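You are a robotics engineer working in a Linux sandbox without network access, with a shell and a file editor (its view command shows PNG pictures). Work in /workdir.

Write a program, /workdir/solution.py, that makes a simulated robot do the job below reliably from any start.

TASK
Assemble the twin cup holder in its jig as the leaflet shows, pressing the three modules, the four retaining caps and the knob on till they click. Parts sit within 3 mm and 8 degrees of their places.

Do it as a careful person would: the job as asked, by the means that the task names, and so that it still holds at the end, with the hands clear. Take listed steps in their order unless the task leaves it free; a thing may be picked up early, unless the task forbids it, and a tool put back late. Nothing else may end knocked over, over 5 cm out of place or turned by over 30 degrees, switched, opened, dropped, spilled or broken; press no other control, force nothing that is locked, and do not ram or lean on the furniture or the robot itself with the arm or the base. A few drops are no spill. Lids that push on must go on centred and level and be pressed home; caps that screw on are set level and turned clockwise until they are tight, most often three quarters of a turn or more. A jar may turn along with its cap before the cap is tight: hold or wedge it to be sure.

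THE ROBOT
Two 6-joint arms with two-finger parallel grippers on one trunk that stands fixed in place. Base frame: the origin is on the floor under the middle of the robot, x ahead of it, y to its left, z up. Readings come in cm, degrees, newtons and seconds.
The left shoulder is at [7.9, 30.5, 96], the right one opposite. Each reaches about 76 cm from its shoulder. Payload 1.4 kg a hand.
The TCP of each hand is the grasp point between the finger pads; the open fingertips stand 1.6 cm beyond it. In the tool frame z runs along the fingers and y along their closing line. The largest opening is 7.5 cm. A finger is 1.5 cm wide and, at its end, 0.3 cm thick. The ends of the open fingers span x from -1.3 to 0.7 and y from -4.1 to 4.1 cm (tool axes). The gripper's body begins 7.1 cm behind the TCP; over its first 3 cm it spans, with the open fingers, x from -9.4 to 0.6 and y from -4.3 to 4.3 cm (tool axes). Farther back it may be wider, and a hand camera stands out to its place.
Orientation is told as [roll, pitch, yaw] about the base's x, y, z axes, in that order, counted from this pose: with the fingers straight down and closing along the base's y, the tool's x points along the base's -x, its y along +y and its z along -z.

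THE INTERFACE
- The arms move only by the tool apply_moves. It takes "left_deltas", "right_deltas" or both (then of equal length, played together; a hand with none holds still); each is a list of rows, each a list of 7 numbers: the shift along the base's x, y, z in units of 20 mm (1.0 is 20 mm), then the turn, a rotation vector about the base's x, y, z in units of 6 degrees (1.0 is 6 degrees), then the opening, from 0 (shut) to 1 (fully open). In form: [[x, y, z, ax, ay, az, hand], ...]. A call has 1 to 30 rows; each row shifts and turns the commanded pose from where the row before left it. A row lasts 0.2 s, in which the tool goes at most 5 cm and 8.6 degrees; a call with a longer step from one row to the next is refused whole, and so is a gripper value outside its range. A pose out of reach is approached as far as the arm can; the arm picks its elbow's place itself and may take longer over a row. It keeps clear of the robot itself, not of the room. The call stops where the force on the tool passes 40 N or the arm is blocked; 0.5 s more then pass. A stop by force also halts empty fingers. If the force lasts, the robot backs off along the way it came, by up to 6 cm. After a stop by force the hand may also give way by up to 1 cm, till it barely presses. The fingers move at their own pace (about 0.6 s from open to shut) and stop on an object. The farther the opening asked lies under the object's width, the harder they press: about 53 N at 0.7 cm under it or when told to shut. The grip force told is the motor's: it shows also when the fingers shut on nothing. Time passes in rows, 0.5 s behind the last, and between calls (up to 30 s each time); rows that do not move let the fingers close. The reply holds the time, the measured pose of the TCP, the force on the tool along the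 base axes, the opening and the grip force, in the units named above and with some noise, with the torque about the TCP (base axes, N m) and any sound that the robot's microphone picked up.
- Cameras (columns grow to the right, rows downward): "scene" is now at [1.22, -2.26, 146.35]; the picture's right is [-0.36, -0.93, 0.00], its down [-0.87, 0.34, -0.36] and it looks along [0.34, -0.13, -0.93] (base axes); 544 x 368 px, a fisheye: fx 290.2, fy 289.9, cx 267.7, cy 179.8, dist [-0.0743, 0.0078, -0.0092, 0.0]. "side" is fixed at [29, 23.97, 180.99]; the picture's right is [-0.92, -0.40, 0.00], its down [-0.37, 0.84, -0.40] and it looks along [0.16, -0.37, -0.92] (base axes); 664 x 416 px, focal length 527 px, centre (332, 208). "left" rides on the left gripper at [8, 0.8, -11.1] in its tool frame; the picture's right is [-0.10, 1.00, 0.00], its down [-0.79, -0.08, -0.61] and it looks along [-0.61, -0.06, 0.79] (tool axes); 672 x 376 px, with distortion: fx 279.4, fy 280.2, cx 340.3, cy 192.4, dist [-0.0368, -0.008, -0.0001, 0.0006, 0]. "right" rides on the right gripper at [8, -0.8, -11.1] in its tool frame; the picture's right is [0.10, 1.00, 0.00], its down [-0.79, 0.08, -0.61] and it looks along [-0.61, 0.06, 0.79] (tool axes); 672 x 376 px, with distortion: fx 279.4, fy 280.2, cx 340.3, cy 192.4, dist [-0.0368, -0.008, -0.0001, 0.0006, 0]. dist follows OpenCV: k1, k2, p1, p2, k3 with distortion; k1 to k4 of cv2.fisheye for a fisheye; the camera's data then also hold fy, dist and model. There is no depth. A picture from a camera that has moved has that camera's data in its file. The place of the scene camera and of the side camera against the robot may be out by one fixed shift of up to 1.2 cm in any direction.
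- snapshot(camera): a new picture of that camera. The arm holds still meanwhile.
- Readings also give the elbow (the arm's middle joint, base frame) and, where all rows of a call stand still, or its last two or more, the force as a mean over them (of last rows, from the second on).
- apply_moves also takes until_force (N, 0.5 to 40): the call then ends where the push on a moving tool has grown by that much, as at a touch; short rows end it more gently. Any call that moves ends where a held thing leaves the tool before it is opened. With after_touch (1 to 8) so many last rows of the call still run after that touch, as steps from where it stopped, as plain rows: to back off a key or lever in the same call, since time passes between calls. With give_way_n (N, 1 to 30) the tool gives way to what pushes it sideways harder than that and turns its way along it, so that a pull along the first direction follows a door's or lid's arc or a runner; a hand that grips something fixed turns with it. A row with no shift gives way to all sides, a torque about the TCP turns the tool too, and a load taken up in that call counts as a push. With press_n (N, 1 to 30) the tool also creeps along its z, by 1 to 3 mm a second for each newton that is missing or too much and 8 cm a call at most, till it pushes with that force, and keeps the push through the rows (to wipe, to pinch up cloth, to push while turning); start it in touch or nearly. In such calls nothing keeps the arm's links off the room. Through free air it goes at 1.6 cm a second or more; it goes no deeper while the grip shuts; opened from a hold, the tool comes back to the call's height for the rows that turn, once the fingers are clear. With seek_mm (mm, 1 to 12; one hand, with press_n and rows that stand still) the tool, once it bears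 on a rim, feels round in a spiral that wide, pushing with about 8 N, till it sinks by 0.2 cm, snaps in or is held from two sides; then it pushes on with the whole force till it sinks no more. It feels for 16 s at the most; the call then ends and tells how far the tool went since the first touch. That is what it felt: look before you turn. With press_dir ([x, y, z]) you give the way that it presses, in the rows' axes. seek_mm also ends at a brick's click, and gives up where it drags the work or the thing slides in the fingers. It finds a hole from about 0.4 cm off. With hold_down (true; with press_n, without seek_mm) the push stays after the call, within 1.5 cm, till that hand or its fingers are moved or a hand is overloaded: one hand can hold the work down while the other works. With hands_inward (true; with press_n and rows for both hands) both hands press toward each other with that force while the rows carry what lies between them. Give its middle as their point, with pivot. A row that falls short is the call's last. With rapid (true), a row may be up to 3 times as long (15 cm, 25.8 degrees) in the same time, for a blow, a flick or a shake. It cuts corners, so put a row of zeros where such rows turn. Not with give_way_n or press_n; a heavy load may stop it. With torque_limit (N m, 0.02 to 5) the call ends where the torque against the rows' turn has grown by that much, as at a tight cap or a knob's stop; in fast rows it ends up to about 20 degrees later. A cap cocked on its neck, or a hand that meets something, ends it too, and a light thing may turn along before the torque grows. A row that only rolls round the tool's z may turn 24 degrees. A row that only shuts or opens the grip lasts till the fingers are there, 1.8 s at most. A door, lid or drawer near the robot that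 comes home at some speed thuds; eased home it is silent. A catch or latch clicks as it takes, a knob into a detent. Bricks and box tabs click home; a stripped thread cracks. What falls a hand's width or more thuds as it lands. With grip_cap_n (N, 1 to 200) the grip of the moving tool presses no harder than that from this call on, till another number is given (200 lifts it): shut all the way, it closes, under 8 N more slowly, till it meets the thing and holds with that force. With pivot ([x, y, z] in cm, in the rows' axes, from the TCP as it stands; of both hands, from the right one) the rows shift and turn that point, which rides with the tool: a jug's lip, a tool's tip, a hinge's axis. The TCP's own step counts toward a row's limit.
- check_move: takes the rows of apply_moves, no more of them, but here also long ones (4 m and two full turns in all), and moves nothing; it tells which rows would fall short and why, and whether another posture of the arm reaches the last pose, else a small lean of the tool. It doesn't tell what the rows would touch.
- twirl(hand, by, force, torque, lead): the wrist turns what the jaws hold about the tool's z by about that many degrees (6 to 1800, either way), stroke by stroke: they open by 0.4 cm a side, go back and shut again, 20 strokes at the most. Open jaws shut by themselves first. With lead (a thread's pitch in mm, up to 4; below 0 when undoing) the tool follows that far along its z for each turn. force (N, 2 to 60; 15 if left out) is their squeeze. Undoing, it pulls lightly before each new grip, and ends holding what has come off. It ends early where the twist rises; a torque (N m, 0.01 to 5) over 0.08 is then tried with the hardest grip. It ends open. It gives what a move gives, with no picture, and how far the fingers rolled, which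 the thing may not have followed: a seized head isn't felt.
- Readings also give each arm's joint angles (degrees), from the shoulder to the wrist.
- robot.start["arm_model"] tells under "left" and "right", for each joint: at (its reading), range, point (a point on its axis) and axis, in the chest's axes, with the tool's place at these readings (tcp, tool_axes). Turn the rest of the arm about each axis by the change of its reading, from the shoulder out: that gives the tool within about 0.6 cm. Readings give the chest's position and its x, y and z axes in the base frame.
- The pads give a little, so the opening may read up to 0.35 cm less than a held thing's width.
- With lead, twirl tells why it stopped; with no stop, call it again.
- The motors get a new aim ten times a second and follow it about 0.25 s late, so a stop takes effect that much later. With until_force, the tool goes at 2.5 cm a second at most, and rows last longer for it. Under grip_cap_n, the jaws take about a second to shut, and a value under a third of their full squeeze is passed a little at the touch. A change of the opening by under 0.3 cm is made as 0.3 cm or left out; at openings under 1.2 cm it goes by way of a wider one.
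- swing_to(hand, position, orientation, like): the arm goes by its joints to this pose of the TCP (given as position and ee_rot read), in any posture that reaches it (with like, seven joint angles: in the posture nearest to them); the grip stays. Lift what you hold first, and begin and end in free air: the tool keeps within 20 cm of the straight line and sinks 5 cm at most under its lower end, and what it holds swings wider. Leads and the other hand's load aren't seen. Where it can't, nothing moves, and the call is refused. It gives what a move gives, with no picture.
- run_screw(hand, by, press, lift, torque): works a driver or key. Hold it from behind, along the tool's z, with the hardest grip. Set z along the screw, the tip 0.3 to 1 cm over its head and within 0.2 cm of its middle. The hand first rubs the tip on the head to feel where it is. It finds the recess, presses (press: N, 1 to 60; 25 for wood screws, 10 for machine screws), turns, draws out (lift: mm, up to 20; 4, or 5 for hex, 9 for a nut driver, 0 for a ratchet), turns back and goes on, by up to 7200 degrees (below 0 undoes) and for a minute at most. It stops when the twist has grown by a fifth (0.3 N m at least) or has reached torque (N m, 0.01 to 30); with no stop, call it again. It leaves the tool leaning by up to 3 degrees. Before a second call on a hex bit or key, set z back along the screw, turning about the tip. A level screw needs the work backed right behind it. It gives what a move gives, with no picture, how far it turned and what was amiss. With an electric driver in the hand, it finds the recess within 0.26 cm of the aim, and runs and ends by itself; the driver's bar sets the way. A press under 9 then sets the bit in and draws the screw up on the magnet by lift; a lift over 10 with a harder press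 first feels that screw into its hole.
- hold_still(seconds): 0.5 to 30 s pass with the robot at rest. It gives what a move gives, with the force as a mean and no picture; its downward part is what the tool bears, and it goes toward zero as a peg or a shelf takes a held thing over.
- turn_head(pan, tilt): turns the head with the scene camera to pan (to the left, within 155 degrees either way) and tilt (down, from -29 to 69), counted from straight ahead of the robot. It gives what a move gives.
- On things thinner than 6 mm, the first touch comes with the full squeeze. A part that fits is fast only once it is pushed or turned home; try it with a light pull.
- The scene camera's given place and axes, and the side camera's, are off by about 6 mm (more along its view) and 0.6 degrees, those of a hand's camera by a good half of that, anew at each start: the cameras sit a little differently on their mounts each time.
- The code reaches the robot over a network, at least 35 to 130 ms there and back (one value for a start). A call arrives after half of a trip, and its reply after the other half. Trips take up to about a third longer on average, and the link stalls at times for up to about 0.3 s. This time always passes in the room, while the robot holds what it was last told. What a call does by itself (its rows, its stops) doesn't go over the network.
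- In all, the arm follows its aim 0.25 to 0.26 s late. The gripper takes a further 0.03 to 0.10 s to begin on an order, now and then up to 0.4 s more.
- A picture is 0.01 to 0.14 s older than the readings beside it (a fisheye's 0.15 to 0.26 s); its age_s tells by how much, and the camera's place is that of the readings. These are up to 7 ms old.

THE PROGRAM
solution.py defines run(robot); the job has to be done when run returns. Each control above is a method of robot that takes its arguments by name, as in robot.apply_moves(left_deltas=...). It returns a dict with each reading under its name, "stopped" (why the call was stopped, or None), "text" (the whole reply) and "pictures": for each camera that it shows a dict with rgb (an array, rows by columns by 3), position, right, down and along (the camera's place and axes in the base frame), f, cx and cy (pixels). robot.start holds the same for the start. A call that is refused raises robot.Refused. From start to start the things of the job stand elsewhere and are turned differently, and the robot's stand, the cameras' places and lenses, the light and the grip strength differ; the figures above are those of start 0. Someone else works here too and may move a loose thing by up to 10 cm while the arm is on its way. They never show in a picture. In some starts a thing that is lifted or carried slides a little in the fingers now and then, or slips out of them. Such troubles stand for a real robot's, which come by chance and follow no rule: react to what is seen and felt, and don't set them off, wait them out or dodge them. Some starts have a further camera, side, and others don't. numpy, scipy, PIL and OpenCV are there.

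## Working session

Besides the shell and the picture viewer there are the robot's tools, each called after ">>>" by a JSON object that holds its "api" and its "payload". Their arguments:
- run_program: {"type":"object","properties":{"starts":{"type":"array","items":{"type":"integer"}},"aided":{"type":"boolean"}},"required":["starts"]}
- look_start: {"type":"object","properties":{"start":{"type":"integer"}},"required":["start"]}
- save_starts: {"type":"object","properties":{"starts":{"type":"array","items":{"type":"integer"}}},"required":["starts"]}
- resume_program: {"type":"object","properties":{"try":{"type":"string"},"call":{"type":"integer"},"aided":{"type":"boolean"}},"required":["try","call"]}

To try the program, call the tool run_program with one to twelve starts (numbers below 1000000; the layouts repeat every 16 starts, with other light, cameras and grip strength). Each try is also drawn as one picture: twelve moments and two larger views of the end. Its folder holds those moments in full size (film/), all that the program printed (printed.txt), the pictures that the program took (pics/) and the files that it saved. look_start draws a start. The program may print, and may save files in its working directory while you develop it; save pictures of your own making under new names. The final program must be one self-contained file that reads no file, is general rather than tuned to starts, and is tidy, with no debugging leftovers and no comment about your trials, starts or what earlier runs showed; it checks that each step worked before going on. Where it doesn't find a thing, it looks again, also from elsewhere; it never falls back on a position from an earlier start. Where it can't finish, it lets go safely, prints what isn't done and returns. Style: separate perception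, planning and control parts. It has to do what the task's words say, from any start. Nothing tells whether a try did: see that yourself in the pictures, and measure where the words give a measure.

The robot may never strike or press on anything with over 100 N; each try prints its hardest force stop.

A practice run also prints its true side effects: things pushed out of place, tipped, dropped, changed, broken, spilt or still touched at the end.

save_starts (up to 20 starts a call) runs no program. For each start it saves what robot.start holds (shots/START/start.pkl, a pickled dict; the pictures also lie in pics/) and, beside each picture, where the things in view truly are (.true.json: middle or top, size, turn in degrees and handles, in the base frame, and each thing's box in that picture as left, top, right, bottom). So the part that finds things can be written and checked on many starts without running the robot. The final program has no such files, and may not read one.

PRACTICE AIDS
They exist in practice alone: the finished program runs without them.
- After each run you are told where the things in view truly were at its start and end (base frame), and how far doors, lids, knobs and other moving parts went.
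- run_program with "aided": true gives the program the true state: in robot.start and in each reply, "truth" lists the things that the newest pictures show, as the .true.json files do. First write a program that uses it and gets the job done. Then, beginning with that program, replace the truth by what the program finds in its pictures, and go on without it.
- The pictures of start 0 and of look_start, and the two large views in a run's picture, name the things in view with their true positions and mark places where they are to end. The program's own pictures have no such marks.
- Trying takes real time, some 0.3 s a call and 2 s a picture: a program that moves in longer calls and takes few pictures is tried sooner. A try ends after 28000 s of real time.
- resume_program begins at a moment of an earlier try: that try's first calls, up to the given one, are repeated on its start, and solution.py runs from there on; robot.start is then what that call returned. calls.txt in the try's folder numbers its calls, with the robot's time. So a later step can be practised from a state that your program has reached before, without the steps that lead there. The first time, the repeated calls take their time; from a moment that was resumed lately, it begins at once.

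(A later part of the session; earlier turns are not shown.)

```bash
cd /workdir/runs; sed -n 575,600p 028_start100/out.txt | cut -c1-260; echo; sed -n 525,548p 028_start103/out.txt | cut -c1-260; echo; sed -n 535,560p 028_start109/out.txt | cut -c1-260; cat /workdir/dev/src/80_fit.py
```

```text
1018  stir [.07 -.02 -.64]
1020  sunk [.00 -.01 -.85]
1020   anchor #223 .91 508 [-.07 .07 -.09 -.07 .05 .13]
1020   held #224 .71 21 [-.03 .00 -.02 -.00 -.01 .00]
1020  seen [.02 .06 -.72]
1020 ATTEMPT lamp 0 level True
1024   anchor #225 .93 555 [.04 .02 .08 .01 -.14 .01]
1024   placed #226 .92 .94 81 [.00 .02 1.51 .20 -.81 .68]
1027   anchor #227 .94 369 [-.02 -.04 .01 -.03 .11 -.26]
1033  poke right 1.35 15.00 [.07 -.30 .55]
1034  press 10 1.48 [1.1, 1.0, 12.6] 0 [-.10 4.85 1.60 .56 -.45 .15]
1035  press 18 1.27 [.3, -.2, 18.5] 0 [-.03 7.22 3.08 1.11 -.72 .21]
1036   TEXT heard snap
1036   HALT stopped in row 3 (right hand): the force on the tool passed its limit at 40 N (the readings are from after the stop); the commanded pose is now the measured one [-.15 9.38 4.44 1.52 -1.15 .35]
1039 DONE lamp
1039 STATE 632 cpu 58.22 MB 375
1039 plan charger left  lean 50 35 cost 10.45 place None .00 pad [.00 .00 2.90]
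1050   locate charger #228  .78 16.81 1.00 [-.03 -.37 -.09 -.69 .45 -.17]
1054  at [.02 -.04 .07 -.23 .14 -.01]
1055  grip 2.30 2.40
1056   held #229 .73 70 [-.06 -.04 -.05 -.02 .03 .01]
1070  set [.11 .16 .05 .26 -.32 .18]
1073 plan charger right  lean 10 10 cost 1.99 place 0 .50 pad [.00 .00 2.00]
1085   locate charger #230  .77 9.31 1.00 [-.29 .47 -.11 -.47 -.19 -.24]
1089  at [-.06 -.05 -.11 -.20 .10 .01]
1090  grip 1.91 2.00

905  seen [-.04 .01 -.78]
905 ATTEMPT lamp 0 level True
909   anchor #205 .96 361 [.01 -.04 .07 -.00 -.12 -.03]
909   placed #206 .89 .93 58 [.01 .01 1.49 -.01 .39 -.09]
911   anchor #207 .95 367 [-.01 -.01 .04 -.04 .04 -.19]
914     trim [.00 .00 .42 .00] [-.07 -.08 -.00 -.01 .29 .03]
915     trim [.19 .00 .43 .00] [-.03 .03 .07 -.01 .35 .02]
918  poke right .57 12.50 [.27 -.26 1.04]
920  press 10 1.52 [1.2, .8, 11.9] 0 [-.06 4.18 1.50 .35 -.08 .11]
921  press 18 1.34 [-2.0, -.1, 18.1] 0 [-.11 6.89 3.16 -.21 -.20 .28]
922   TEXT heard snap
922   HALT stopped in row 3 (right hand): the force on the tool passed its limit at 40 N (the readings are from after the stop); the commanded pose is now the measured one [.00 8.99 4.26 .18 -.05 .30]
925 DONE lamp
925 STATE 587 cpu 52.34 MB 373
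925 plan charger right  lean 0 0 cost 16.03 place None .00 pad [.00 .00 2.00]
931   anchor #208 .89 278 [-.09 -.39 .08 -.53 .03 .18]
931   locate charger #209 A .79 .95 .97 [.04 .23 -.32 -.68 -.81 .02]
934  at [-.06 -.01 -.02 -.11 .03 -.06]
936  grip 2.30 2.40
937   slipped .40 .26
937   held #210 .40 101 [.02 .00 .02 -.02 .09 .02]
950  set [-.31 -.12 .08 -.13 .61 -.30]
952 plan charger right  lean 50 35 cost 10.75 place None .00 pad [.00 .00 3.50]
960   locate charger #211  .86 16.40 1.00 [-.10 .02 -.06 .58 .06 -.02]

886   anchor #193 .92 494 [-.08 .10 -.10 -.02 .09 .20]
886   held #194 .61 18 [-.02 .00 -.01 -.00 -.00 .00]
886  seen [.02 .05 -.73]
886 ATTEMPT lamp 0 level True
890   anchor #195 .94 571 [.05 -.01 .10 .01 -.10 -.02]
890   placed #196 .93 .95 59 [.01 -.02 1.53 .71 -.67 .24]
892   anchor #197 .93 496 [-.05 -.02 .00 .08 .01 .05]
895     trim [.00 .22 -.47 .00] [.02 -.08 -.02 .47 -.31 -.06]
898  poke right .52 10.00 [-.01 -.55 1.10]
900  press 10 2.04 [-5.5, -1.4, 11.5] 0 [-.09 4.58 1.79 -.58 -.02 .13]
901  press 18 1.98 [-1.8, -.1, 19.4] 0 [-.07 6.69 3.73 -1.28 -.20 .09]
902   HALT stopped in row 3 (right hand): the force on the tool passed its limit at 40 N (the readings are from after the stop); the commanded pose is now the measured one [.03 8.35 5.33 -2.12 .33 .07]
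905   anchor #198 .95 473 [-.07 .19 -.13 .08 .24 .19]
905   placed #199 .73 .83 58 [-.01 .01 .49 -.31 -.72 .33]
907   anchor #200 .93 505 [-.05 .07 .06 .13 .12 .07]
908     trim [.51 -.93 .00 .00] [.06 .17 .18 -1.46 -.09 .02]
909     trim [.30 .36 .00 .00] [-.03 .13 -.02 .21 -.00 .06]
910     trim [.24 .17 .00 -.00] [.01 .02 .01 -.01 .00 -.01]
911     trim [.22 .17 .00 -.00] [.01 .09 .04 .25 .04 -.00]
914  poke right .51 10.00 [.07 -.20 .39]
915  press 10 1.28 [1.2, .9, 12.6] 0 [-.04 4.60 1.68 .01 .01 .15]
917   TEXT heard snap
917  press 18 .70 [.7, .9, 18.9] 1 [.01 6.77 2.53 1.02 -.01 .03]
921 DONE lamp
921 STATE 581 cpu 56.73 MB 398
921 plan charger right  lean 25 55 cost 10.08 place None .00 pad [.00 .00 2.00]
# ======================================================================================
# Control: fitting a held part
# ======================================================================================

DOWN = -Z_AXIS
CLICK_FORCES = (10, 18, 24, 29, 33, 37, 41)


class Fitter:
    """Brings a held part into its place. The arm is soft, so the housing's walls can guide the part."""

    INSET = 0.25        # how far within a pocket's walls a part's corner is dipped
    ASTRIDE = -0.52     # below this offset a cap or the knob is past the tip of its post
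    # For parts that go in level: how well they are aimed, and how deep they are once they have found their way.
    LEVEL = {"mat": (0.15, 0.6), "ring": (0.08, 0.3), "bezel": (0.06, 0.5), "cap": (0.06, 0.3), "knob": (0.06, 0.3),
             "dimmer": (0.06, 0.35), "lamp": (0.06, 0.35), "charger": (0.06, 0.35)}
    # The attempts in which a part goes in corner first.
    TILTED = {"grip finger": range(6), "ring": (0, 1, 3, 4), "dimmer": (2, 5), "lamp": (2, 5), "charger": (2, 5)}

    def __init__(self, hold, move, hands, watcher):
        self.hold, self.arm, self.kind = hold, hold.arm, hold.part.kind
        self.hands, self.watcher, self.space = hands, watcher, hands.space(hold.part)
        self.goal, self.release = move.goal, move.release
        self.mouth, self.clicks, self.presses = lifted(self.goal, self.kind.entry), hands.clicks, 0

    @property
    def clicked(self):
        return self.kind.clicks and self.hands.clicks > self.clicks

    def offset(self, point=(0, 0, 0)):
        """Where a point of the part is, in the part's axes, from where it is as the part enters."""
        return carry(inverse(self.mouth) @ self.hold.now, point) - point

    def above(self, more=0.0):
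        """The tool's pose with the part clear over its place."""
        return lifted(self.mouth, 0.9 + more) @ inverse(self.hold.pose)

    def _close_in(self):
        """Comes down from well above the place, once the housing and the part have shown together."""
        for aside, more in ((0, 3), (0, 6), (6, 4), (-6, 4)):
            stand = shift(*aside * self.watcher.world.housing[:3, 1]) @ self.above(more)
            if self.space.cost(self.arm.hand, stand[None], lift=0.0)[0] >= NEVER:
                continue
            self.hands.travel(self.arm, stand, self.hold)
            anchored, held = self.watcher.over_housing(self.hold, 1.5, 0.8)
            if self.kind.flat and not held:
                raise Setback(f"a {self.kind.name} does not sit in the fingers as it should")
            if anchored:
                if self.space.collides(self.arm.hand, self.above()):
                    raise Setback(f"a {self.kind.name} has slid too far in the fingers")
                self.arm.slide(self.above(2.0 * bool(aside)))
                return
        raise Setback("the housing can't be made out")

    def _hover(self, landing, point, height, tolerance):
        """Brings the part to where the shoulder alone will lower it to a pose."""
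        held = self.hold.pose @ shift(*point)
        start = self.arm.arc(landing @ inverse(self.hold.pose), held[:3, 3], height) @ held
        return self.arm.trim(held, start, tolerance)

    def _touch(self, point, depth, force=1.0):
        """Lowers the part till a point of it is so deep, or till it rests on something."""
        on_tool = carry(self.hold.pose, point)
        self.arm.lower(on_tool, self.offset(point)[2] + depth, force)
        if self.offset(point)[2] > 0.05 - depth / 2:
            self.arm.lower(on_tool, self.offset(point)[2] + depth, force + 1.2)

    def _sink(self, force):
        """Pushes the part straight down to where it is let go."""
        arm, now = self.arm, self.hold.now
        end = lifted(self.goal, self.release - 0.1)
        tools = straight(now, end, 0.45) @ inverse(self.hold.pose)
        arm.push(arm.readings_for(tools), [force * DOWN] * len(tools), self.hold.pose[:3, 3])

    def _sound(self):
        """Rests the part on the housing beside its place: one camera alone can't tell how far away it is."""
        level, point = self.watcher.world.top_level(), self.hold.pose[:3, 3]
        spot = plan_sounding(self.space, self.hold, self.goal, level)
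        if spot is not None:
            high = self.above()[2, 3]
            self.arm.slide(lifted(spot, self.mouth[2, 3] + 0.9 - level) @ inverse(self.hold.pose), 0.15)
            self._hover(spot, np.zeros(3), 0.8, 0.2)
            self.arm.lower(point, self.hold.now[2, 3] - level + 0.2, 2.0)
            self.watcher.resting(self.hold, level)
            self.arm.slide(lifted(self.arm.tool, high - self.arm.tool[2, 3]), 0.2)
            self.arm.slide(self.above(), 0.15)

    def _corners(self):
        """The corners that may go first, those best that the arm reaches with ease, by the fingers and in view."""
        def drawback(signs):
            tool = self.mouth @ self.kind.tilted(signs) @ inverse(self.hold.pose)
            favoured = tool[:3, 0] @ self.mouth[:3, :2] + carry(inverse(self.hold.pose), PAD)[:2] * self.kind.flat
            return self.space.posture_cost(self.arm.hand, tool)[0] - favoured @ signs
        ranked = sorted(self.kind.corners, key=drawback)
        return [np.array(signs) for signs in ranked[:2] if drawback(signs) < drawback(ranked[0]) + 8]

    def _corner_first(self, signs):
        """Dips one corner of the tilted part into the pocket, slides it against the walls and rights it."""
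        arm, way, corner = self.arm, np.r_[signs, 0.0], self.kind.corner(signs)
        dip, weight = (0.4, 0.3) if self.kind.flat else (0.15, 1.0)

        def at(height, share, inset=0.0):
            return self.mouth @ shift(*(height * Z_AXIS - inset * way)) @ self.kind.tilted(signs, share)

        self._hover(at(0.05 - dip, 1, self.INSET), corner, 0.4 + dip, 0.12)
        log(' hover', signs, self.offset(corner) * (*signs, 1))  #dbg
        self._touch(corner, dip)
        inside = -self.offset(corner)[:2] * signs
        log(' touch', self.offset(corner) * (*signs, 1))  #dbg
        if inside.min() < 0.03 or inside.max() > 0.55:
            return
        point, push = carry(self.hold.pose, corner), self.mouth[:3, :3] @ unit(way)
        for force in (2.3, 3.3, 4.3):
            step = arm.wrist_step(point, self.mouth[:3, :2] @ (signs * (inside + 0.03)) + 0.1 * weight * DOWN)
            step[[1, 5]] = max(step[1], 0.05), 0
            forces = np.outer((1.5, 1.5, 2, 2.5), weight * DOWN) + np.outer((0.5, 0.9, 1, 1), force * push)
            arm.push([arm.q + step] * 4, forces, point, 0)
            inside = -self.offset(corner)[:2] * signs
            log(' bias', force, self.offset(corner) * (*signs, 1))  #dbg
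            if inside.max() < 0:
                break
        if inside.min() < -0.7:
            return
        heights = self.offset(corner)[2] - weight * np.array([0.03, 0.08, 0.15, 0.25, 0.4])
        poses = np.array([at(height, share) for height, share in zip(heights, (0.8, 0.6, 0.4, 0.2, 0))])
        arm.push(arm.readings_for(poses @ inverse(self.hold.pose)),
                 3 * weight * DOWN + np.outer((1, 1, 0.9, 0.6, 0.2), min(force, 3) * push), point, 0)
        log(' right', self.offset())  #dbg
        self._sink(1 + 2 * weight)
        log(' sunk', self.offset())  #dbg

    def _level(self, aside):
        """Lowers the level part, aimed so far aside, and stirs it if it comes to rest too high."""
        origin, (tolerance, deep) = np.zeros(3), self.LEVEL[self.kind.name]
        self._hover(self.mouth @ shift(*aside), origin, 0.35, tolerance)
        log(' hover', self.offset())  #dbg
        self._touch(origin, deep + 0.1)
        log(' touch', self.offset())  #dbg
        for radius in (0.15, 0.25):
            if self.offset()[2] > -deep:
                self.arm.stir(self.hold.pose[:3, 3], radius, 1.5, 0.5 * (self.kind.shape.radius > 6))
                log(' stir', self.offset())  #dbg
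        if 0.2 + self.release - self.kind.entry < self.offset()[2] < -deep:
            self._sink(2.0)
            log(' sunk', self.offset())  #dbg

    def _seen_inside(self):
        """Whether the picture shows the part within its place."""
        self.arm.relax()
        self.watcher.over_housing(self.hold)
        offset = self.offset()
        log(' seen', offset)  #dbg
        return norm(offset[:2]) < (0.7 if offset[2] < -1.2 else 0.35) and offset[2] < -min(0.3, 0.5 * self.kind.entry)

    def _snapped_on(self):
        """Presses a cap or the knob on. Only once it is past its post's tip does it get a push that could flick it."""
        point, home = self.hold.pose[:3, 3], self.goal[2, 3]
        if self.offset()[2] > self.ASTRIDE and not self.arm.press(point, CLICK_FORCES[:1], home):
            self.watcher.over_housing(self.hold)
            log(' astride', self.offset())  #dbg
        if self.clicked or self.offset()[2] > self.ASTRIDE:
            return self.clicked
        self.presses += 1
        return self.arm.press(point, CLICK_FORCES[:self.presses + 1], home) or self.presses == 3

    def insert(self):
        """Tries till the part has gone in, and brings it down to where it may be let go."""
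        self._close_in()
        aside = np.zeros(2)
        for attempt in range(6):
            self.watcher.over_housing(self.hold)
            if not self.kind.flat and attempt % 3 == 0:
                self._sound()
                self.watcher.over_housing(self.hold)
            if attempt in self.TILTED.get(self.kind.name, ()):
                corners = self._corners()
                self._corner_first(corners[attempt % len(corners)])
            else:
                self._level(aside)
            seen = self._seen_inside()
            seen = self.clicked or (seen and (not self.kind.stud or self._snapped_on()))
            log('ATTEMPT', self.kind.name, attempt, 'tilt' if attempt in self.TILTED.get(self.kind.name, ()) else 'level', seen)  #dbg
            if seen:
                if self.offset()[2] > 0.7 + self.release - self.kind.entry and not self.clicked:
                    self._sink(2.0)
                    log(' resunk', self.offset())  #dbg
                return
            aside = -0.1 * unit(self.offset()[:2])
            self.arm.slide(self.above(), 0.2)
        raise Setback(f"a {self.kind.name} won't go into its place")
```

```bash
cd /workdir/dev; cat src/70_arm.py src/72_hands.py; ls; diff src_026/80_fit.py src/80_fit.py
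```

```text
# ======================================================================================
# Control: one arm
# ======================================================================================

class Setback(Exception):
    """A step did not work out as planned."""


class Halted(Setback):
    """A move was stopped before its end."""


class Overreach(Halted):
    """A move led past the end of the arm's reach."""


class Impasse(Exception):
    """The job can't be carried on."""


class Arm:
    """Moves one arm by its joints, aiming past each target by what the joint's friction holds back."""

    def __init__(self, robot, hand):
        self.robot, self.hand = robot, hand
        self.grip, self.trend = MAX_OPENING, np.zeros(6)
        self.friction = np.array([0.37, 1.6, 1.0, 0.85, 0.7, 0.75])
        self.droop, self.lessons = np.array([0.0, -0.3, 0.0, -0.12, 0.0, 0.05]), np.zeros(6)
        self.reply = self.q = self.width = self.aim = None
        self.clicks, self.random = 0, np.random.default_rng(0)
        self._read(robot.start)
        mount = fit_camera_mount(Picture(robot.start["pictures"][hand]), camera_mount(hand), self.width)
        self.calibration = Calibration(hand, mount)

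    @property
    def tool(self):
        return self.calibration.tool(self.q, self.trend)

    def _read(self, reply):
        """Takes the joint angles from a reply, refined by the finer figures of the tool's pose."""
        side, angles = SIDE[self.hand], reply[self.hand + "_joint angles"]
        q = np.array([-side * angles[0], angles[1], angles[3], angles[4], side * (angles[5] - 90), side * angles[6]])
        rotation = Rotation.from_euler("xyz", reply[self.hand + "_ee_rot"], degrees=True).as_matrix() @ FINGERS_DOWN
        points, axes, _, tool = joint_axes(self.hand, q)
        scale = np.repeat([3.0, 1.0], 3)
        slopes = np.c_[np.cross(axes, tool[:3, 3] - points) * DEG, axes] * scale
        error = gap(pose(rotation, reply[self.hand + "_position"]), tool) * scale
        q = q + np.linalg.solve(slopes @ slopes.T + np.eye(6), slopes @ error)
        if self.q is not None:
            self.trend = np.clip(self.trend + np.where(np.abs(q - self.q) > 0.1, (q - self.q) / 0.2, 0), -1, 1)
        self.reply, self.q, self.width = reply, q, reply[self.hand + "_width"]
        self._listen(reply)

    def _listen(self, reply):
        self.clicks += any(sound in str(reply.get("heard", "")) for sound in ("snap", "click"))

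    def take_over(self):
        """Sets the robot's commanded pose to where the arm is, so that it is known from here on."""
        self.aim = within_limits(self.q + self.droop, 2)
        tool = forward(self.hand, self.aim)
        angles = Rotation.from_matrix(tool[:3, :3] @ FINGERS_DOWN).as_euler("xyz", degrees=True)
        try:
            self._read(self.robot.swing_to(hand=self.hand, position=tool[:3, 3].tolist(), orientation=angles.tolist(),
                                           like=list(self.reply[self.hand + "_joint angles"])))
        except self.robot.Refused as refusal:
            log('  REFUSED', refusal)  #dbg
            self.aim = self.q

    def send(self, aims):
        """Commands the joint aims, one a row."""
        rows = []
        for aim in within_limits(aims, 2):
            step = gap(forward(self.hand, aim), forward(self.hand, self.aim))
            count = int(max(norm(step[:3]) / 4.9, norm(step[3:]) / 8.5)) + 1
            rows += [[*(step / count / np.repeat([2, 6], 3)).tolist(), self.grip / MAX_OPENING]] * count
            self.aim = aim
        for first in range(0, len(rows), 30):
            try:
                self._read(self.robot.apply_moves(**{self.hand + "_deltas": rows[first:first + 30]}))
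                halt = Halted(self.reply["stopped"]) if self.reply["stopped"] else None
                if not halt and "out of reach" in self.reply["text"]:
                    halt = Overreach("a pose is out of reach")
            except self.robot.Refused as refusal:
                halt = Halted(str(refusal))
            for key in self.reply: (key in ('stopped', 'text', 't', 'truth', 'pictures') or key.startswith(('left_', 'right_', 'chest', 'head ', 'hardest', 'stops so', 'left joints', 'right joints', 'stopped'))) or log('  TEXT', key, self.reply[key])  #dbg
            if halt:
                log('  HALT', halt, self.aim - self.q)  #dbg
                self.take_over()
                raise halt

    def aims_for(self, targets):
        """The aims that draw the joints through the targets; a joint at rest is left in balance."""
        here, aims = self.q, []
        drag = np.zeros(6)
        for target in targets:
            moving = np.abs(target - here) > 0.02
            drag = np.where(moving, np.sign(target - here), drag)
            here = np.where(moving, target, here)
            aims.append(here + self.droop + drag * self.friction)
        return aims

    def follow(self, targets, rest=1, free=False):
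        """Runs through the joint targets, one a row, and rests for some rows. In free air it learns the friction."""
        start, aims = self.q, self.aims_for(targets)
        self.send(aims + aims[-1:] * rest)
        if free and rest:
            lead = self.aim - targets[-1] - self.droop
            path = np.array([start, *targets])
            run = np.sign(lead) * (targets[-1] - path)
            clear = (run.max(0) > 1.0) & (run.min(0) > -0.02) & (np.abs(lead) > 0.1)
            rate = clear * np.maximum(1 / (4 + self.lessons), 0.06)
            short = np.clip(targets[-1] - self.q, -0.6, 0.6)
            self.friction, self.droop = self.friction + rate * short * np.sign(lead), self.droop + rate * short
            self.lessons += clear

    def glide(self, waypoints, rest=1, pace=1.0, free=False):
        """Moves smoothly through the joint waypoints."""
        path = np.array([self.q, *within_limits(waypoints)])
        tools = forward(self.hand, path)
        steps = gap(tools[1:], tools[:-1])
        rows = np.max([norm(steps[:, :3], axis=1) / 4, norm(steps[:, 3:], axis=1) / 7,
                       np.abs(np.diff(path, axis=0)).max(1) / 7], axis=0) / pace
        marks = np.r_[0, np.cumsum(rows + 1e-6)]
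        count = int(marks[-1] + min(2.0, 2 * marks[-1])) + 1
        speed = np.minimum(np.minimum(np.arange(1, count + 1), np.arange(count, 0, -1)), 3)
        places = np.cumsum(speed) / speed.sum() * marks[-1]
        self.follow(np.stack([np.interp(places, marks, joint) for joint in path.T], 1), rest, free)

    def readings_for(self, tools):
        """The joint readings along a way of tool poses, with the play that the way takes up."""
        rough = self.calibration.readings(tools, self.trend)
        trend = np.clip(self.trend + (rough - self.calibration.readings(self.tool, self.trend)) / 0.2, -1, 1)
        return self.calibration.readings(tools, trend)

    def slide(self, tool, pace=0.3, free=False):
        """Moves the tool straight to a pose."""
        self.glide(self.readings_for(straight(self.tool, tool)), 1, pace, free)

    def rise(self, height):
        """Lifts the tool, and makes up for what the soft joints fall short of that."""
        goal = lifted(self.tool, height)
        self.slide(goal, 0.4)
        for _ in range(2):
            if goal[2, 3] - self.tool[2, 3] > 0.8:
                self.slide(lifted(goal, (goal[2, 3] - self.tool[2, 3]) / 2), 0.4)

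    def wrist_step(self, point, offset, yaw=0.0):
        """The step of shoulder and wrist that shifts a point on the tool and turns it about the vertical."""
        points, axes, _, tool = joint_axes(self.hand, self.q + self.calibration.values[9:15])
        slopes = np.c_[np.cross(axes, carry(tool, point) - points) * DEG, axes[:, 2]]
        step = np.zeros(6)
        step[[1, 3, 4, 5]] = np.linalg.solve(slopes[[1, 3, 4, 5]].T, np.r_[offset, yaw])
        return step

    def trim(self, held, goal, tolerance=0.1, tries=8):
        """Brings a frame that rides on the tool to a pose, with the joints that move most finely."""
        extra = np.zeros(6)
        for _ in range(tries):
            error = gap(goal, self.tool @ held)
            if norm(error[:3]) > 1.0 or norm(error[3:5]) > 1.8:
                self.slide(goal @ inverse(held), 0.15)
                continue
            if np.abs(error[:3] * (1, 1, 0.4)).max() < tolerance and abs(error[5]) < 0.7:
                return True
            step = self.wrist_step(held[:3, 3], error[:3], error[5])
            step *= np.abs(step) > np.array([0, 1.6, 0, 1.2, 1.6, 0]) * tolerance + (0, 0, 0, 0, 0, 0.4)
            start = self.q
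            self.send([self.aims_for([start + step])[0] + extra * (extra * step > 0)] * 2)
            log('    trim', step[[1, 3, 4, 5]], self.q - start)  #dbg
            stuck = (step != 0) & (np.abs(self.q - start) < 0.05)
            extra = np.where(stuck, extra * (extra * step > 0) + 0.15 * np.sign(step), 0)
        return False

    def arc(self, tool, point, height):
        """The pose that a tool pose becomes when the shoulder alone raises a point on it by a height."""
        points, axes, _, _ = joint_axes(self.hand, self.calibration.readings(tool) + self.calibration.values[9:15])
        centre = points[1] + self.calibration.values[:3]
        angle = height / np.cross(axes[1], carry(tool, point) - centre)[2] / DEG
        return shift(*centre) @ pose(turn(axes[1] * angle)) @ shift(*-centre) @ tool

    def lower(self, point, depth, force=0.0):
        """Lowers a point on the tool with the shoulder alone, while friction holds the other joints."""
        step = self.wrist_step(point, -depth * Z_AXIS) * np.eye(6)[1]
        shares = np.linspace(0, 1, int(abs(depth) / 0.3) + 3)[1:]
        self.push([self.q + step * share for share in shares], np.outer(shares ** 3, -force * Z_AXIS), point)

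    def push(self, targets, forces, point, rest=1):
        """Runs through the joint targets while a point on the tool puts the forces (N) on what it touches."""
        aims = [aim + torques_for(self.hand, q, force, carry(forward(self.hand, q), point)) / STIFFNESS
                for aim, q, force in zip(self.aims_for(targets), targets, forces)]
        self.send(aims + aims[-1:] * rest)

    def stir(self, point, radius, force, yaw=0.0):
        """Rubs a point on the tool round in a widening circle with the wrist, while it presses down."""
        angles = np.arange(1, 17) * 45.0 + self.random.uniform(0, 360)
        sizes = np.interp(np.arange(16), (0, 10, 14, 15), (0.4, 1, 1, 0))
        steps = [self.wrist_step(point, rot(2, angle) @ X_AXIS * radius * size, yaw * size * np.sin(0.6 * angle * DEG))
                 for angle, size in zip(angles, sizes)]
        targets = self.q + np.array(steps) * (0, 0, 0, 1, 1, 1) + np.outer(np.arange(1, 17), np.eye(6)[1]) * 0.025
        self.push(targets, [-force * Z_AXIS] * len(targets), point)

    def press(self, point, forces, home):
        """Presses down with a point on the tool, harder and harder, till something clicks; tells whether it did.

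        It gives up once the point has sunk past the level at which the click is due.
        """
        before, last = self.clicks, 3.0
        try:
            for force in forces:
                target = self.q + self.wrist_step(point, -0.1 * Z_AXIS) * np.eye(6)[1]
                self.push([target] * 3, np.outer(np.linspace(last, force, 4)[1:], -Z_AXIS), point)
                last = force
                log(' press', force, carry(self.tool, point)[2] - HOUSING_TOP + 0.022 * force, self.reply[self.hand + '_wrist_force'], self.clicks - before, self.aim - self.q)  #dbg
                if self.clicks > before or carry(self.tool, point)[2] + LINK_GIVE * force < home - 0.6:
                    break
            self.push([self.q] * 3, np.outer((0.6, 0.3, 0.0), -last * Z_AXIS), point, 0)
            self.relax()
        except Halted:
            pass
        return self.clicks > before

        self.grip = float(np.clip(opening, 0, MAX_OPENING))
        with suppress(Halted):      # the fingers move even if the arm can't hold its aim
            self.send([self.aim])

    def relax(self):
        """Takes all push out of the arm, without moving it."""
        self.send([self.q + self.droop])

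    def settle(self):
        """Gives the arm a moment to come to rest."""
        self.send([self.aim] * 6)

    def look(self):
        """A picture from the hand's camera, placed by the calibration."""
        reply = self.robot.snapshot(camera=self.hand)
        self._listen(reply)
        picture = Picture(reply["pictures"][self.hand])
        self.place(picture)
        picture.cover_hand(self.tool, self.width)
        return picture

    def place(self, picture):
        picture.pose = self.tool @ self.calibration.camera()


# ======================================================================================
# Control: both arms, and looking about
# ======================================================================================

class Hands:
    """Moves the two arms over the bench, one at a time."""

    def __init__(self, arms, world):
        self.arms, self.world, self.busy = arms, world, None

    @property
    def clicks(self):
        return sum(arm.clicks for arm in self.arms.values())

    def space(self, without=None):
        return Space(self.world, {hand: arm.calibration for hand, arm in self.arms.items()}, without)

    def _go(self, arm, tool, hold=None):
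        """Moves a hand through free air, slowly if it holds a part."""
        load = carry(hold.pose, hold.part.kind.shape.skin[::5]) if hold else np.zeros((0, 3))
        space, arm.calibration.local = self.space(hold and hold.part), np.eye(4)

        def cross():
            way = transit(space, arm.hand, arm.tool, tool, max(arm.width, arm.grip), load)
            arm.glide(way, pace=0.65 if hold else 1.0, free=True)
        try:
            cross()
        except Overreach:       # a stretched arm may just graze the end of its reach on the way
            cross()

    def _get_clear(self, arm, opening):
        """Lifts the hand till its fingers can go to an opening without meeting anything."""
        relief, widths = self.space().relief, np.linspace(arm.width, opening, 9)
        for _ in range(2):
            spare = relief.clearance(finger_points(np.array([arm.tool] * len(widths)), widths), Relief.NEAR).min()
            if spare < 0.3:
                arm.rise(min(1.5 - spare, HOVER))

    def park(self, but=None):
        for arm in self.arms.values():
            if arm is not but and norm(arm.tool[:3, 3] - PARK[arm.hand][:3, 3]) > 5:
                self._go(arm, PARK[arm.hand])

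    def travel(self, arm, tool, hold=None, opening=None):
        """Brings one hand to a pose, with the other out of its way."""
        self.park(but=arm)
        if arm is not self.busy:    # a stop of the other arm resets this one's commanded pose, too
            self.busy = arm
            arm.take_over()
        if opening not in (None, arm.grip):
            self._get_clear(arm, opening)
            arm.grip = opening
        self._go(arm, tool, hold)

    def face(self, point, distance, bearing=0.0, lean=0.0, hands=HANDS):
        """Brings a hand's camera to look at a point; gives that arm, or None if none can."""
        space, options = self.space(), []
        for hand in hands:
            cost, tool = viewpoint(space, hand, point, distance, bearing, lean)
            options.append((cost + norm(self.arms[hand].tool[:3, 3] - point) / 15, hand, tool))
        cost, hand, tool = min(options, key=lambda option: option[0])
        if cost >= NEVER:
            return None
        try:
            self.travel(self.arms[hand], tool, opening=MAX_OPENING)
        except Halted:
            self.world.failures.append((hand, tool))
            return None
        return self.arms[hand]


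def find_housing(robot, arms):
    """The housing's pose. Each arm whose camera shows it gets its first calibration from that."""
    pictures = {camera: Picture(data) for camera, data in robot.start["pictures"].items()}
    for hand, arm in arms.items():
        arm.place(pictures[hand])
        pictures[hand].cover_hand(arm.tool, arm.width)
    for pan in (0, -30, 30, -15, None):
        fits = {camera: fit for camera, picture in pictures.items() if (fit := discover_housing(picture))}
        if fits:
            break
        if pan is None:
            raise Impasse("the housing is nowhere to be seen")
        robot.turn_head(pan=pan, tilt=60)
        for arm in arms.values():
            arm.glide([arm.calibration.readings(pose(attitude(pan - 20 * SIDE[arm.hand], 20), PARK[arm.hand][:3, 3]))])
        pictures = {hand: arm.look() for hand, arm in arms.items()}
        pictures["scene"] = Picture(robot.snapshot(camera="scene")["pictures"]["scene"])
    housing = agreed_housing(fits)
    for hand, arm in arms.items():
        if hand in fits and norm(fits[hand].pose[:3, 3] - housing[:3, 3]) < 8:
            arm.calibration.learn(arm.q, arm.trend, pictures[hand], fits[hand], housing)
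    return housing


class Scout:
    """Looks about with the hands' cameras, to calibrate the arms and to find the parts."""

    HOUSING_VIEWS = ((30, 0, 10), (22, 60, 5), (22, 0, 35), (22, -60, 5), (26, 30, 20), (26, -30, 20), (34, 0, 25))
    SPOTS = [(x, y) for k, y in enumerate((-10, 6, 21)) for x in (-36, -21, -6, 9, 24)[::(-1) ** k]]

    def __init__(self, hands, watcher):
        self.hands, self.watcher, self.world = hands, watcher, hands.world

    def calibrate(self, hand):
        good = 0
        for view in self.HOUSING_VIEWS:
            arm = self.hands.face(self.world.housing[:3, 3], *view, hands=[hand])
            good += bool(arm) and self.watcher.anchor(arm, arm.look(), doubt=1.0 if arm.calibration.views else 2.5)
            if good == 4:
                return
        if good < 2:
            raise Impasse(f"the {hand} hand's camera can't make out the housing")

    def _photograph(self, survey, spot, distance, bearing=0.0, lean=0.0, hands=HANDS):
        arm = self.hands.face(spot, distance, bearing, lean, hands)
        if arm:
            picture = arm.look()
            self.watcher.anchor(arm, picture)
            survey.add(picture, spot)

    def sweep(self, offset=(0, 0), bearing=0.0, first=False):
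        """Pictures of the whole bench, each spot taken by the nearer hand."""
        survey = Survey(self.world)
        spots = [carry(self.world.housing, (x + offset[0], y + offset[1], TABLE_Z - HOUSING_TOP)) for x, y in self.SPOTS]
        for hand in HANDS:
            if first:
                self.calibrate(hand)
            for spot in spots:
                if hand == min(HANDS, key=lambda h: norm(spot - BASE[h])):
                    self._photograph(survey, spot, 33, bearing, hands=[hand])
        return survey

    def take_stock(self):
        """Calibrates the arms and finds the parts."""
        survey = self.sweep(first=True)
        if not all([survey.complete(kind) for kind in LARGEST_FIRST]):
            survey.views += self.sweep((5, -4), 30).views
            for kind in LARGEST_FIRST:
                survey.complete(kind)

    def _search_housing(self, kind, place, floor):
        """Looks for a missing part on and in the housing, above all near a place."""
        survey, middle = HousingSurvey(self.world), self.world.housing[:3, 3]
        spot = middle + np.clip((place - middle) * (1, 1, 0), -5, 5)
        for bearing, lean in ((0, 0), (60, -10), (-60, -10)):
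            self._photograph(survey, spot, 24, bearing, lean)
        return survey.complete(kind, True, floor)

    def search(self, kind, place=None):
        """Looks for a missing part: about the place where it was last, on the housing, then over the whole bench."""
        survey, housing = Survey(self.world), self.world.housing
        for bearing in () if place is None else (0, 60, -60):
            self._photograph(survey, np.r_[place[:2], TABLE_Z], 30, bearing)
            for other in LARGEST_FIRST:
                survey.complete(other, True, 0.6)
            if not self.world.missing(kind):
                return
        over = place is not None and (np.abs(carry(inverse(housing), place)[:2]) < (14, 8)).all()
        if over and self._search_housing(kind, place, 0.7):
            return
        for offset, bearing, floor, aloft in (((0, 0), -30, 0.55, 0.7), ((5, -4), 30, 0.4, 0.38)):
            survey.views += self.sweep(offset, bearing).views
            if survey.complete(kind, True, floor) or self._search_housing(kind, housing[:3, 3], aloft):
                return

    def inspect(self, part):
        """Looks at a part from several sides, till it is clear which way round it lies."""
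        for bearing in (0, 70, -70):
            if part.certainty < 0.2 and (arm := self.hands.face(part.middle, 20, bearing, 20)):
                self.watcher.locate(arm, part)
        part.certainty = max(part.certainty, 0.2)


__pycache__
at.py
bend.py
bez_test.py
build.py
bz.py
calls.py
cfg.json
cover.pkl
ctl0.py
d008.pkl
d016.pkl
dbg.py
dims.py
dv.py
e1.py
e2.py
e3.py
e4.py
e5.py
ed.py
em.py
ev_cover.py
exp_data.py
exp_debug.py
exp_fric.py
exp_pick.py
exp_survey.py
film.py
fing.pkl
fing.py
hb.pkl
hb.py
hd.pkl
hd.py
hs.py
kin0.py
lag.py
lay.pkl
lib.py
lib_old.py
mk016.py
mk_cover.py
mosaic.py
mv.py
o.sh
pl.py
plan_test.py
rec.py
shots.py
sidecap.py
sm.py
src
src_019
src_020
src_025
src_026
src_bak1
st.py
stud.py
studfeat.py
studset.py
sv.py
t.py
t1.py
t10.py
t11.py
t2.py
t3.py
t4.py
t5.py
t6.py
t7.py
t8.py
t9.py
vf.py
vis0.py
xh.py
12c12,13
<     INSET = 0.25
---
>     INSET = 0.25        # how far within a pocket's walls a part's corner is dipped
>     ASTRIDE = -0.52     # below this offset a cap or the knob is past the tip of its post
23c24
<         self.mouth, self.clicks = lifted(self.goal, self.kind.entry), hands.clicks
---
>         self.mouth, self.clicks, self.presses = lifted(self.goal, self.kind.entry), hands.clicks, 0
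154,156c155,158
<     def _astride(self):
<         """Whether a cap or the knob has got past the tip of its post. A hard push would flick it off the tip."""
<         if self.offset()[2] > -0.52 and not self.arm.press(self.hold.pose[:3, 3], CLICK_FORCES[:1], self.goal[2, 3]):
---
>     def _snapped_on(self):
>         """Presses a cap or the knob on. Only once it is past its post's tip does it get a push that could flick it."""
>         point, home = self.hold.pose[:3, 3], self.goal[2, 3]
>         if self.offset()[2] > self.ASTRIDE and not self.arm.press(point, CLICK_FORCES[:1], home):
159c161,164
<         return self.clicked or self.offset()[2] < -0.52
---
>         if self.clicked or self.offset()[2] > self.ASTRIDE:
>             return self.clicked
>         self.presses += 1
>         return self.arm.press(point, CLICK_FORCES[:self.presses + 1], home) or self.presses == 3
176c181
<             seen = self.clicked or (seen and (not self.kind.stud or self._astride()))
---
>             seen = self.clicked or (seen and (not self.kind.stud or self._snapped_on()))
```

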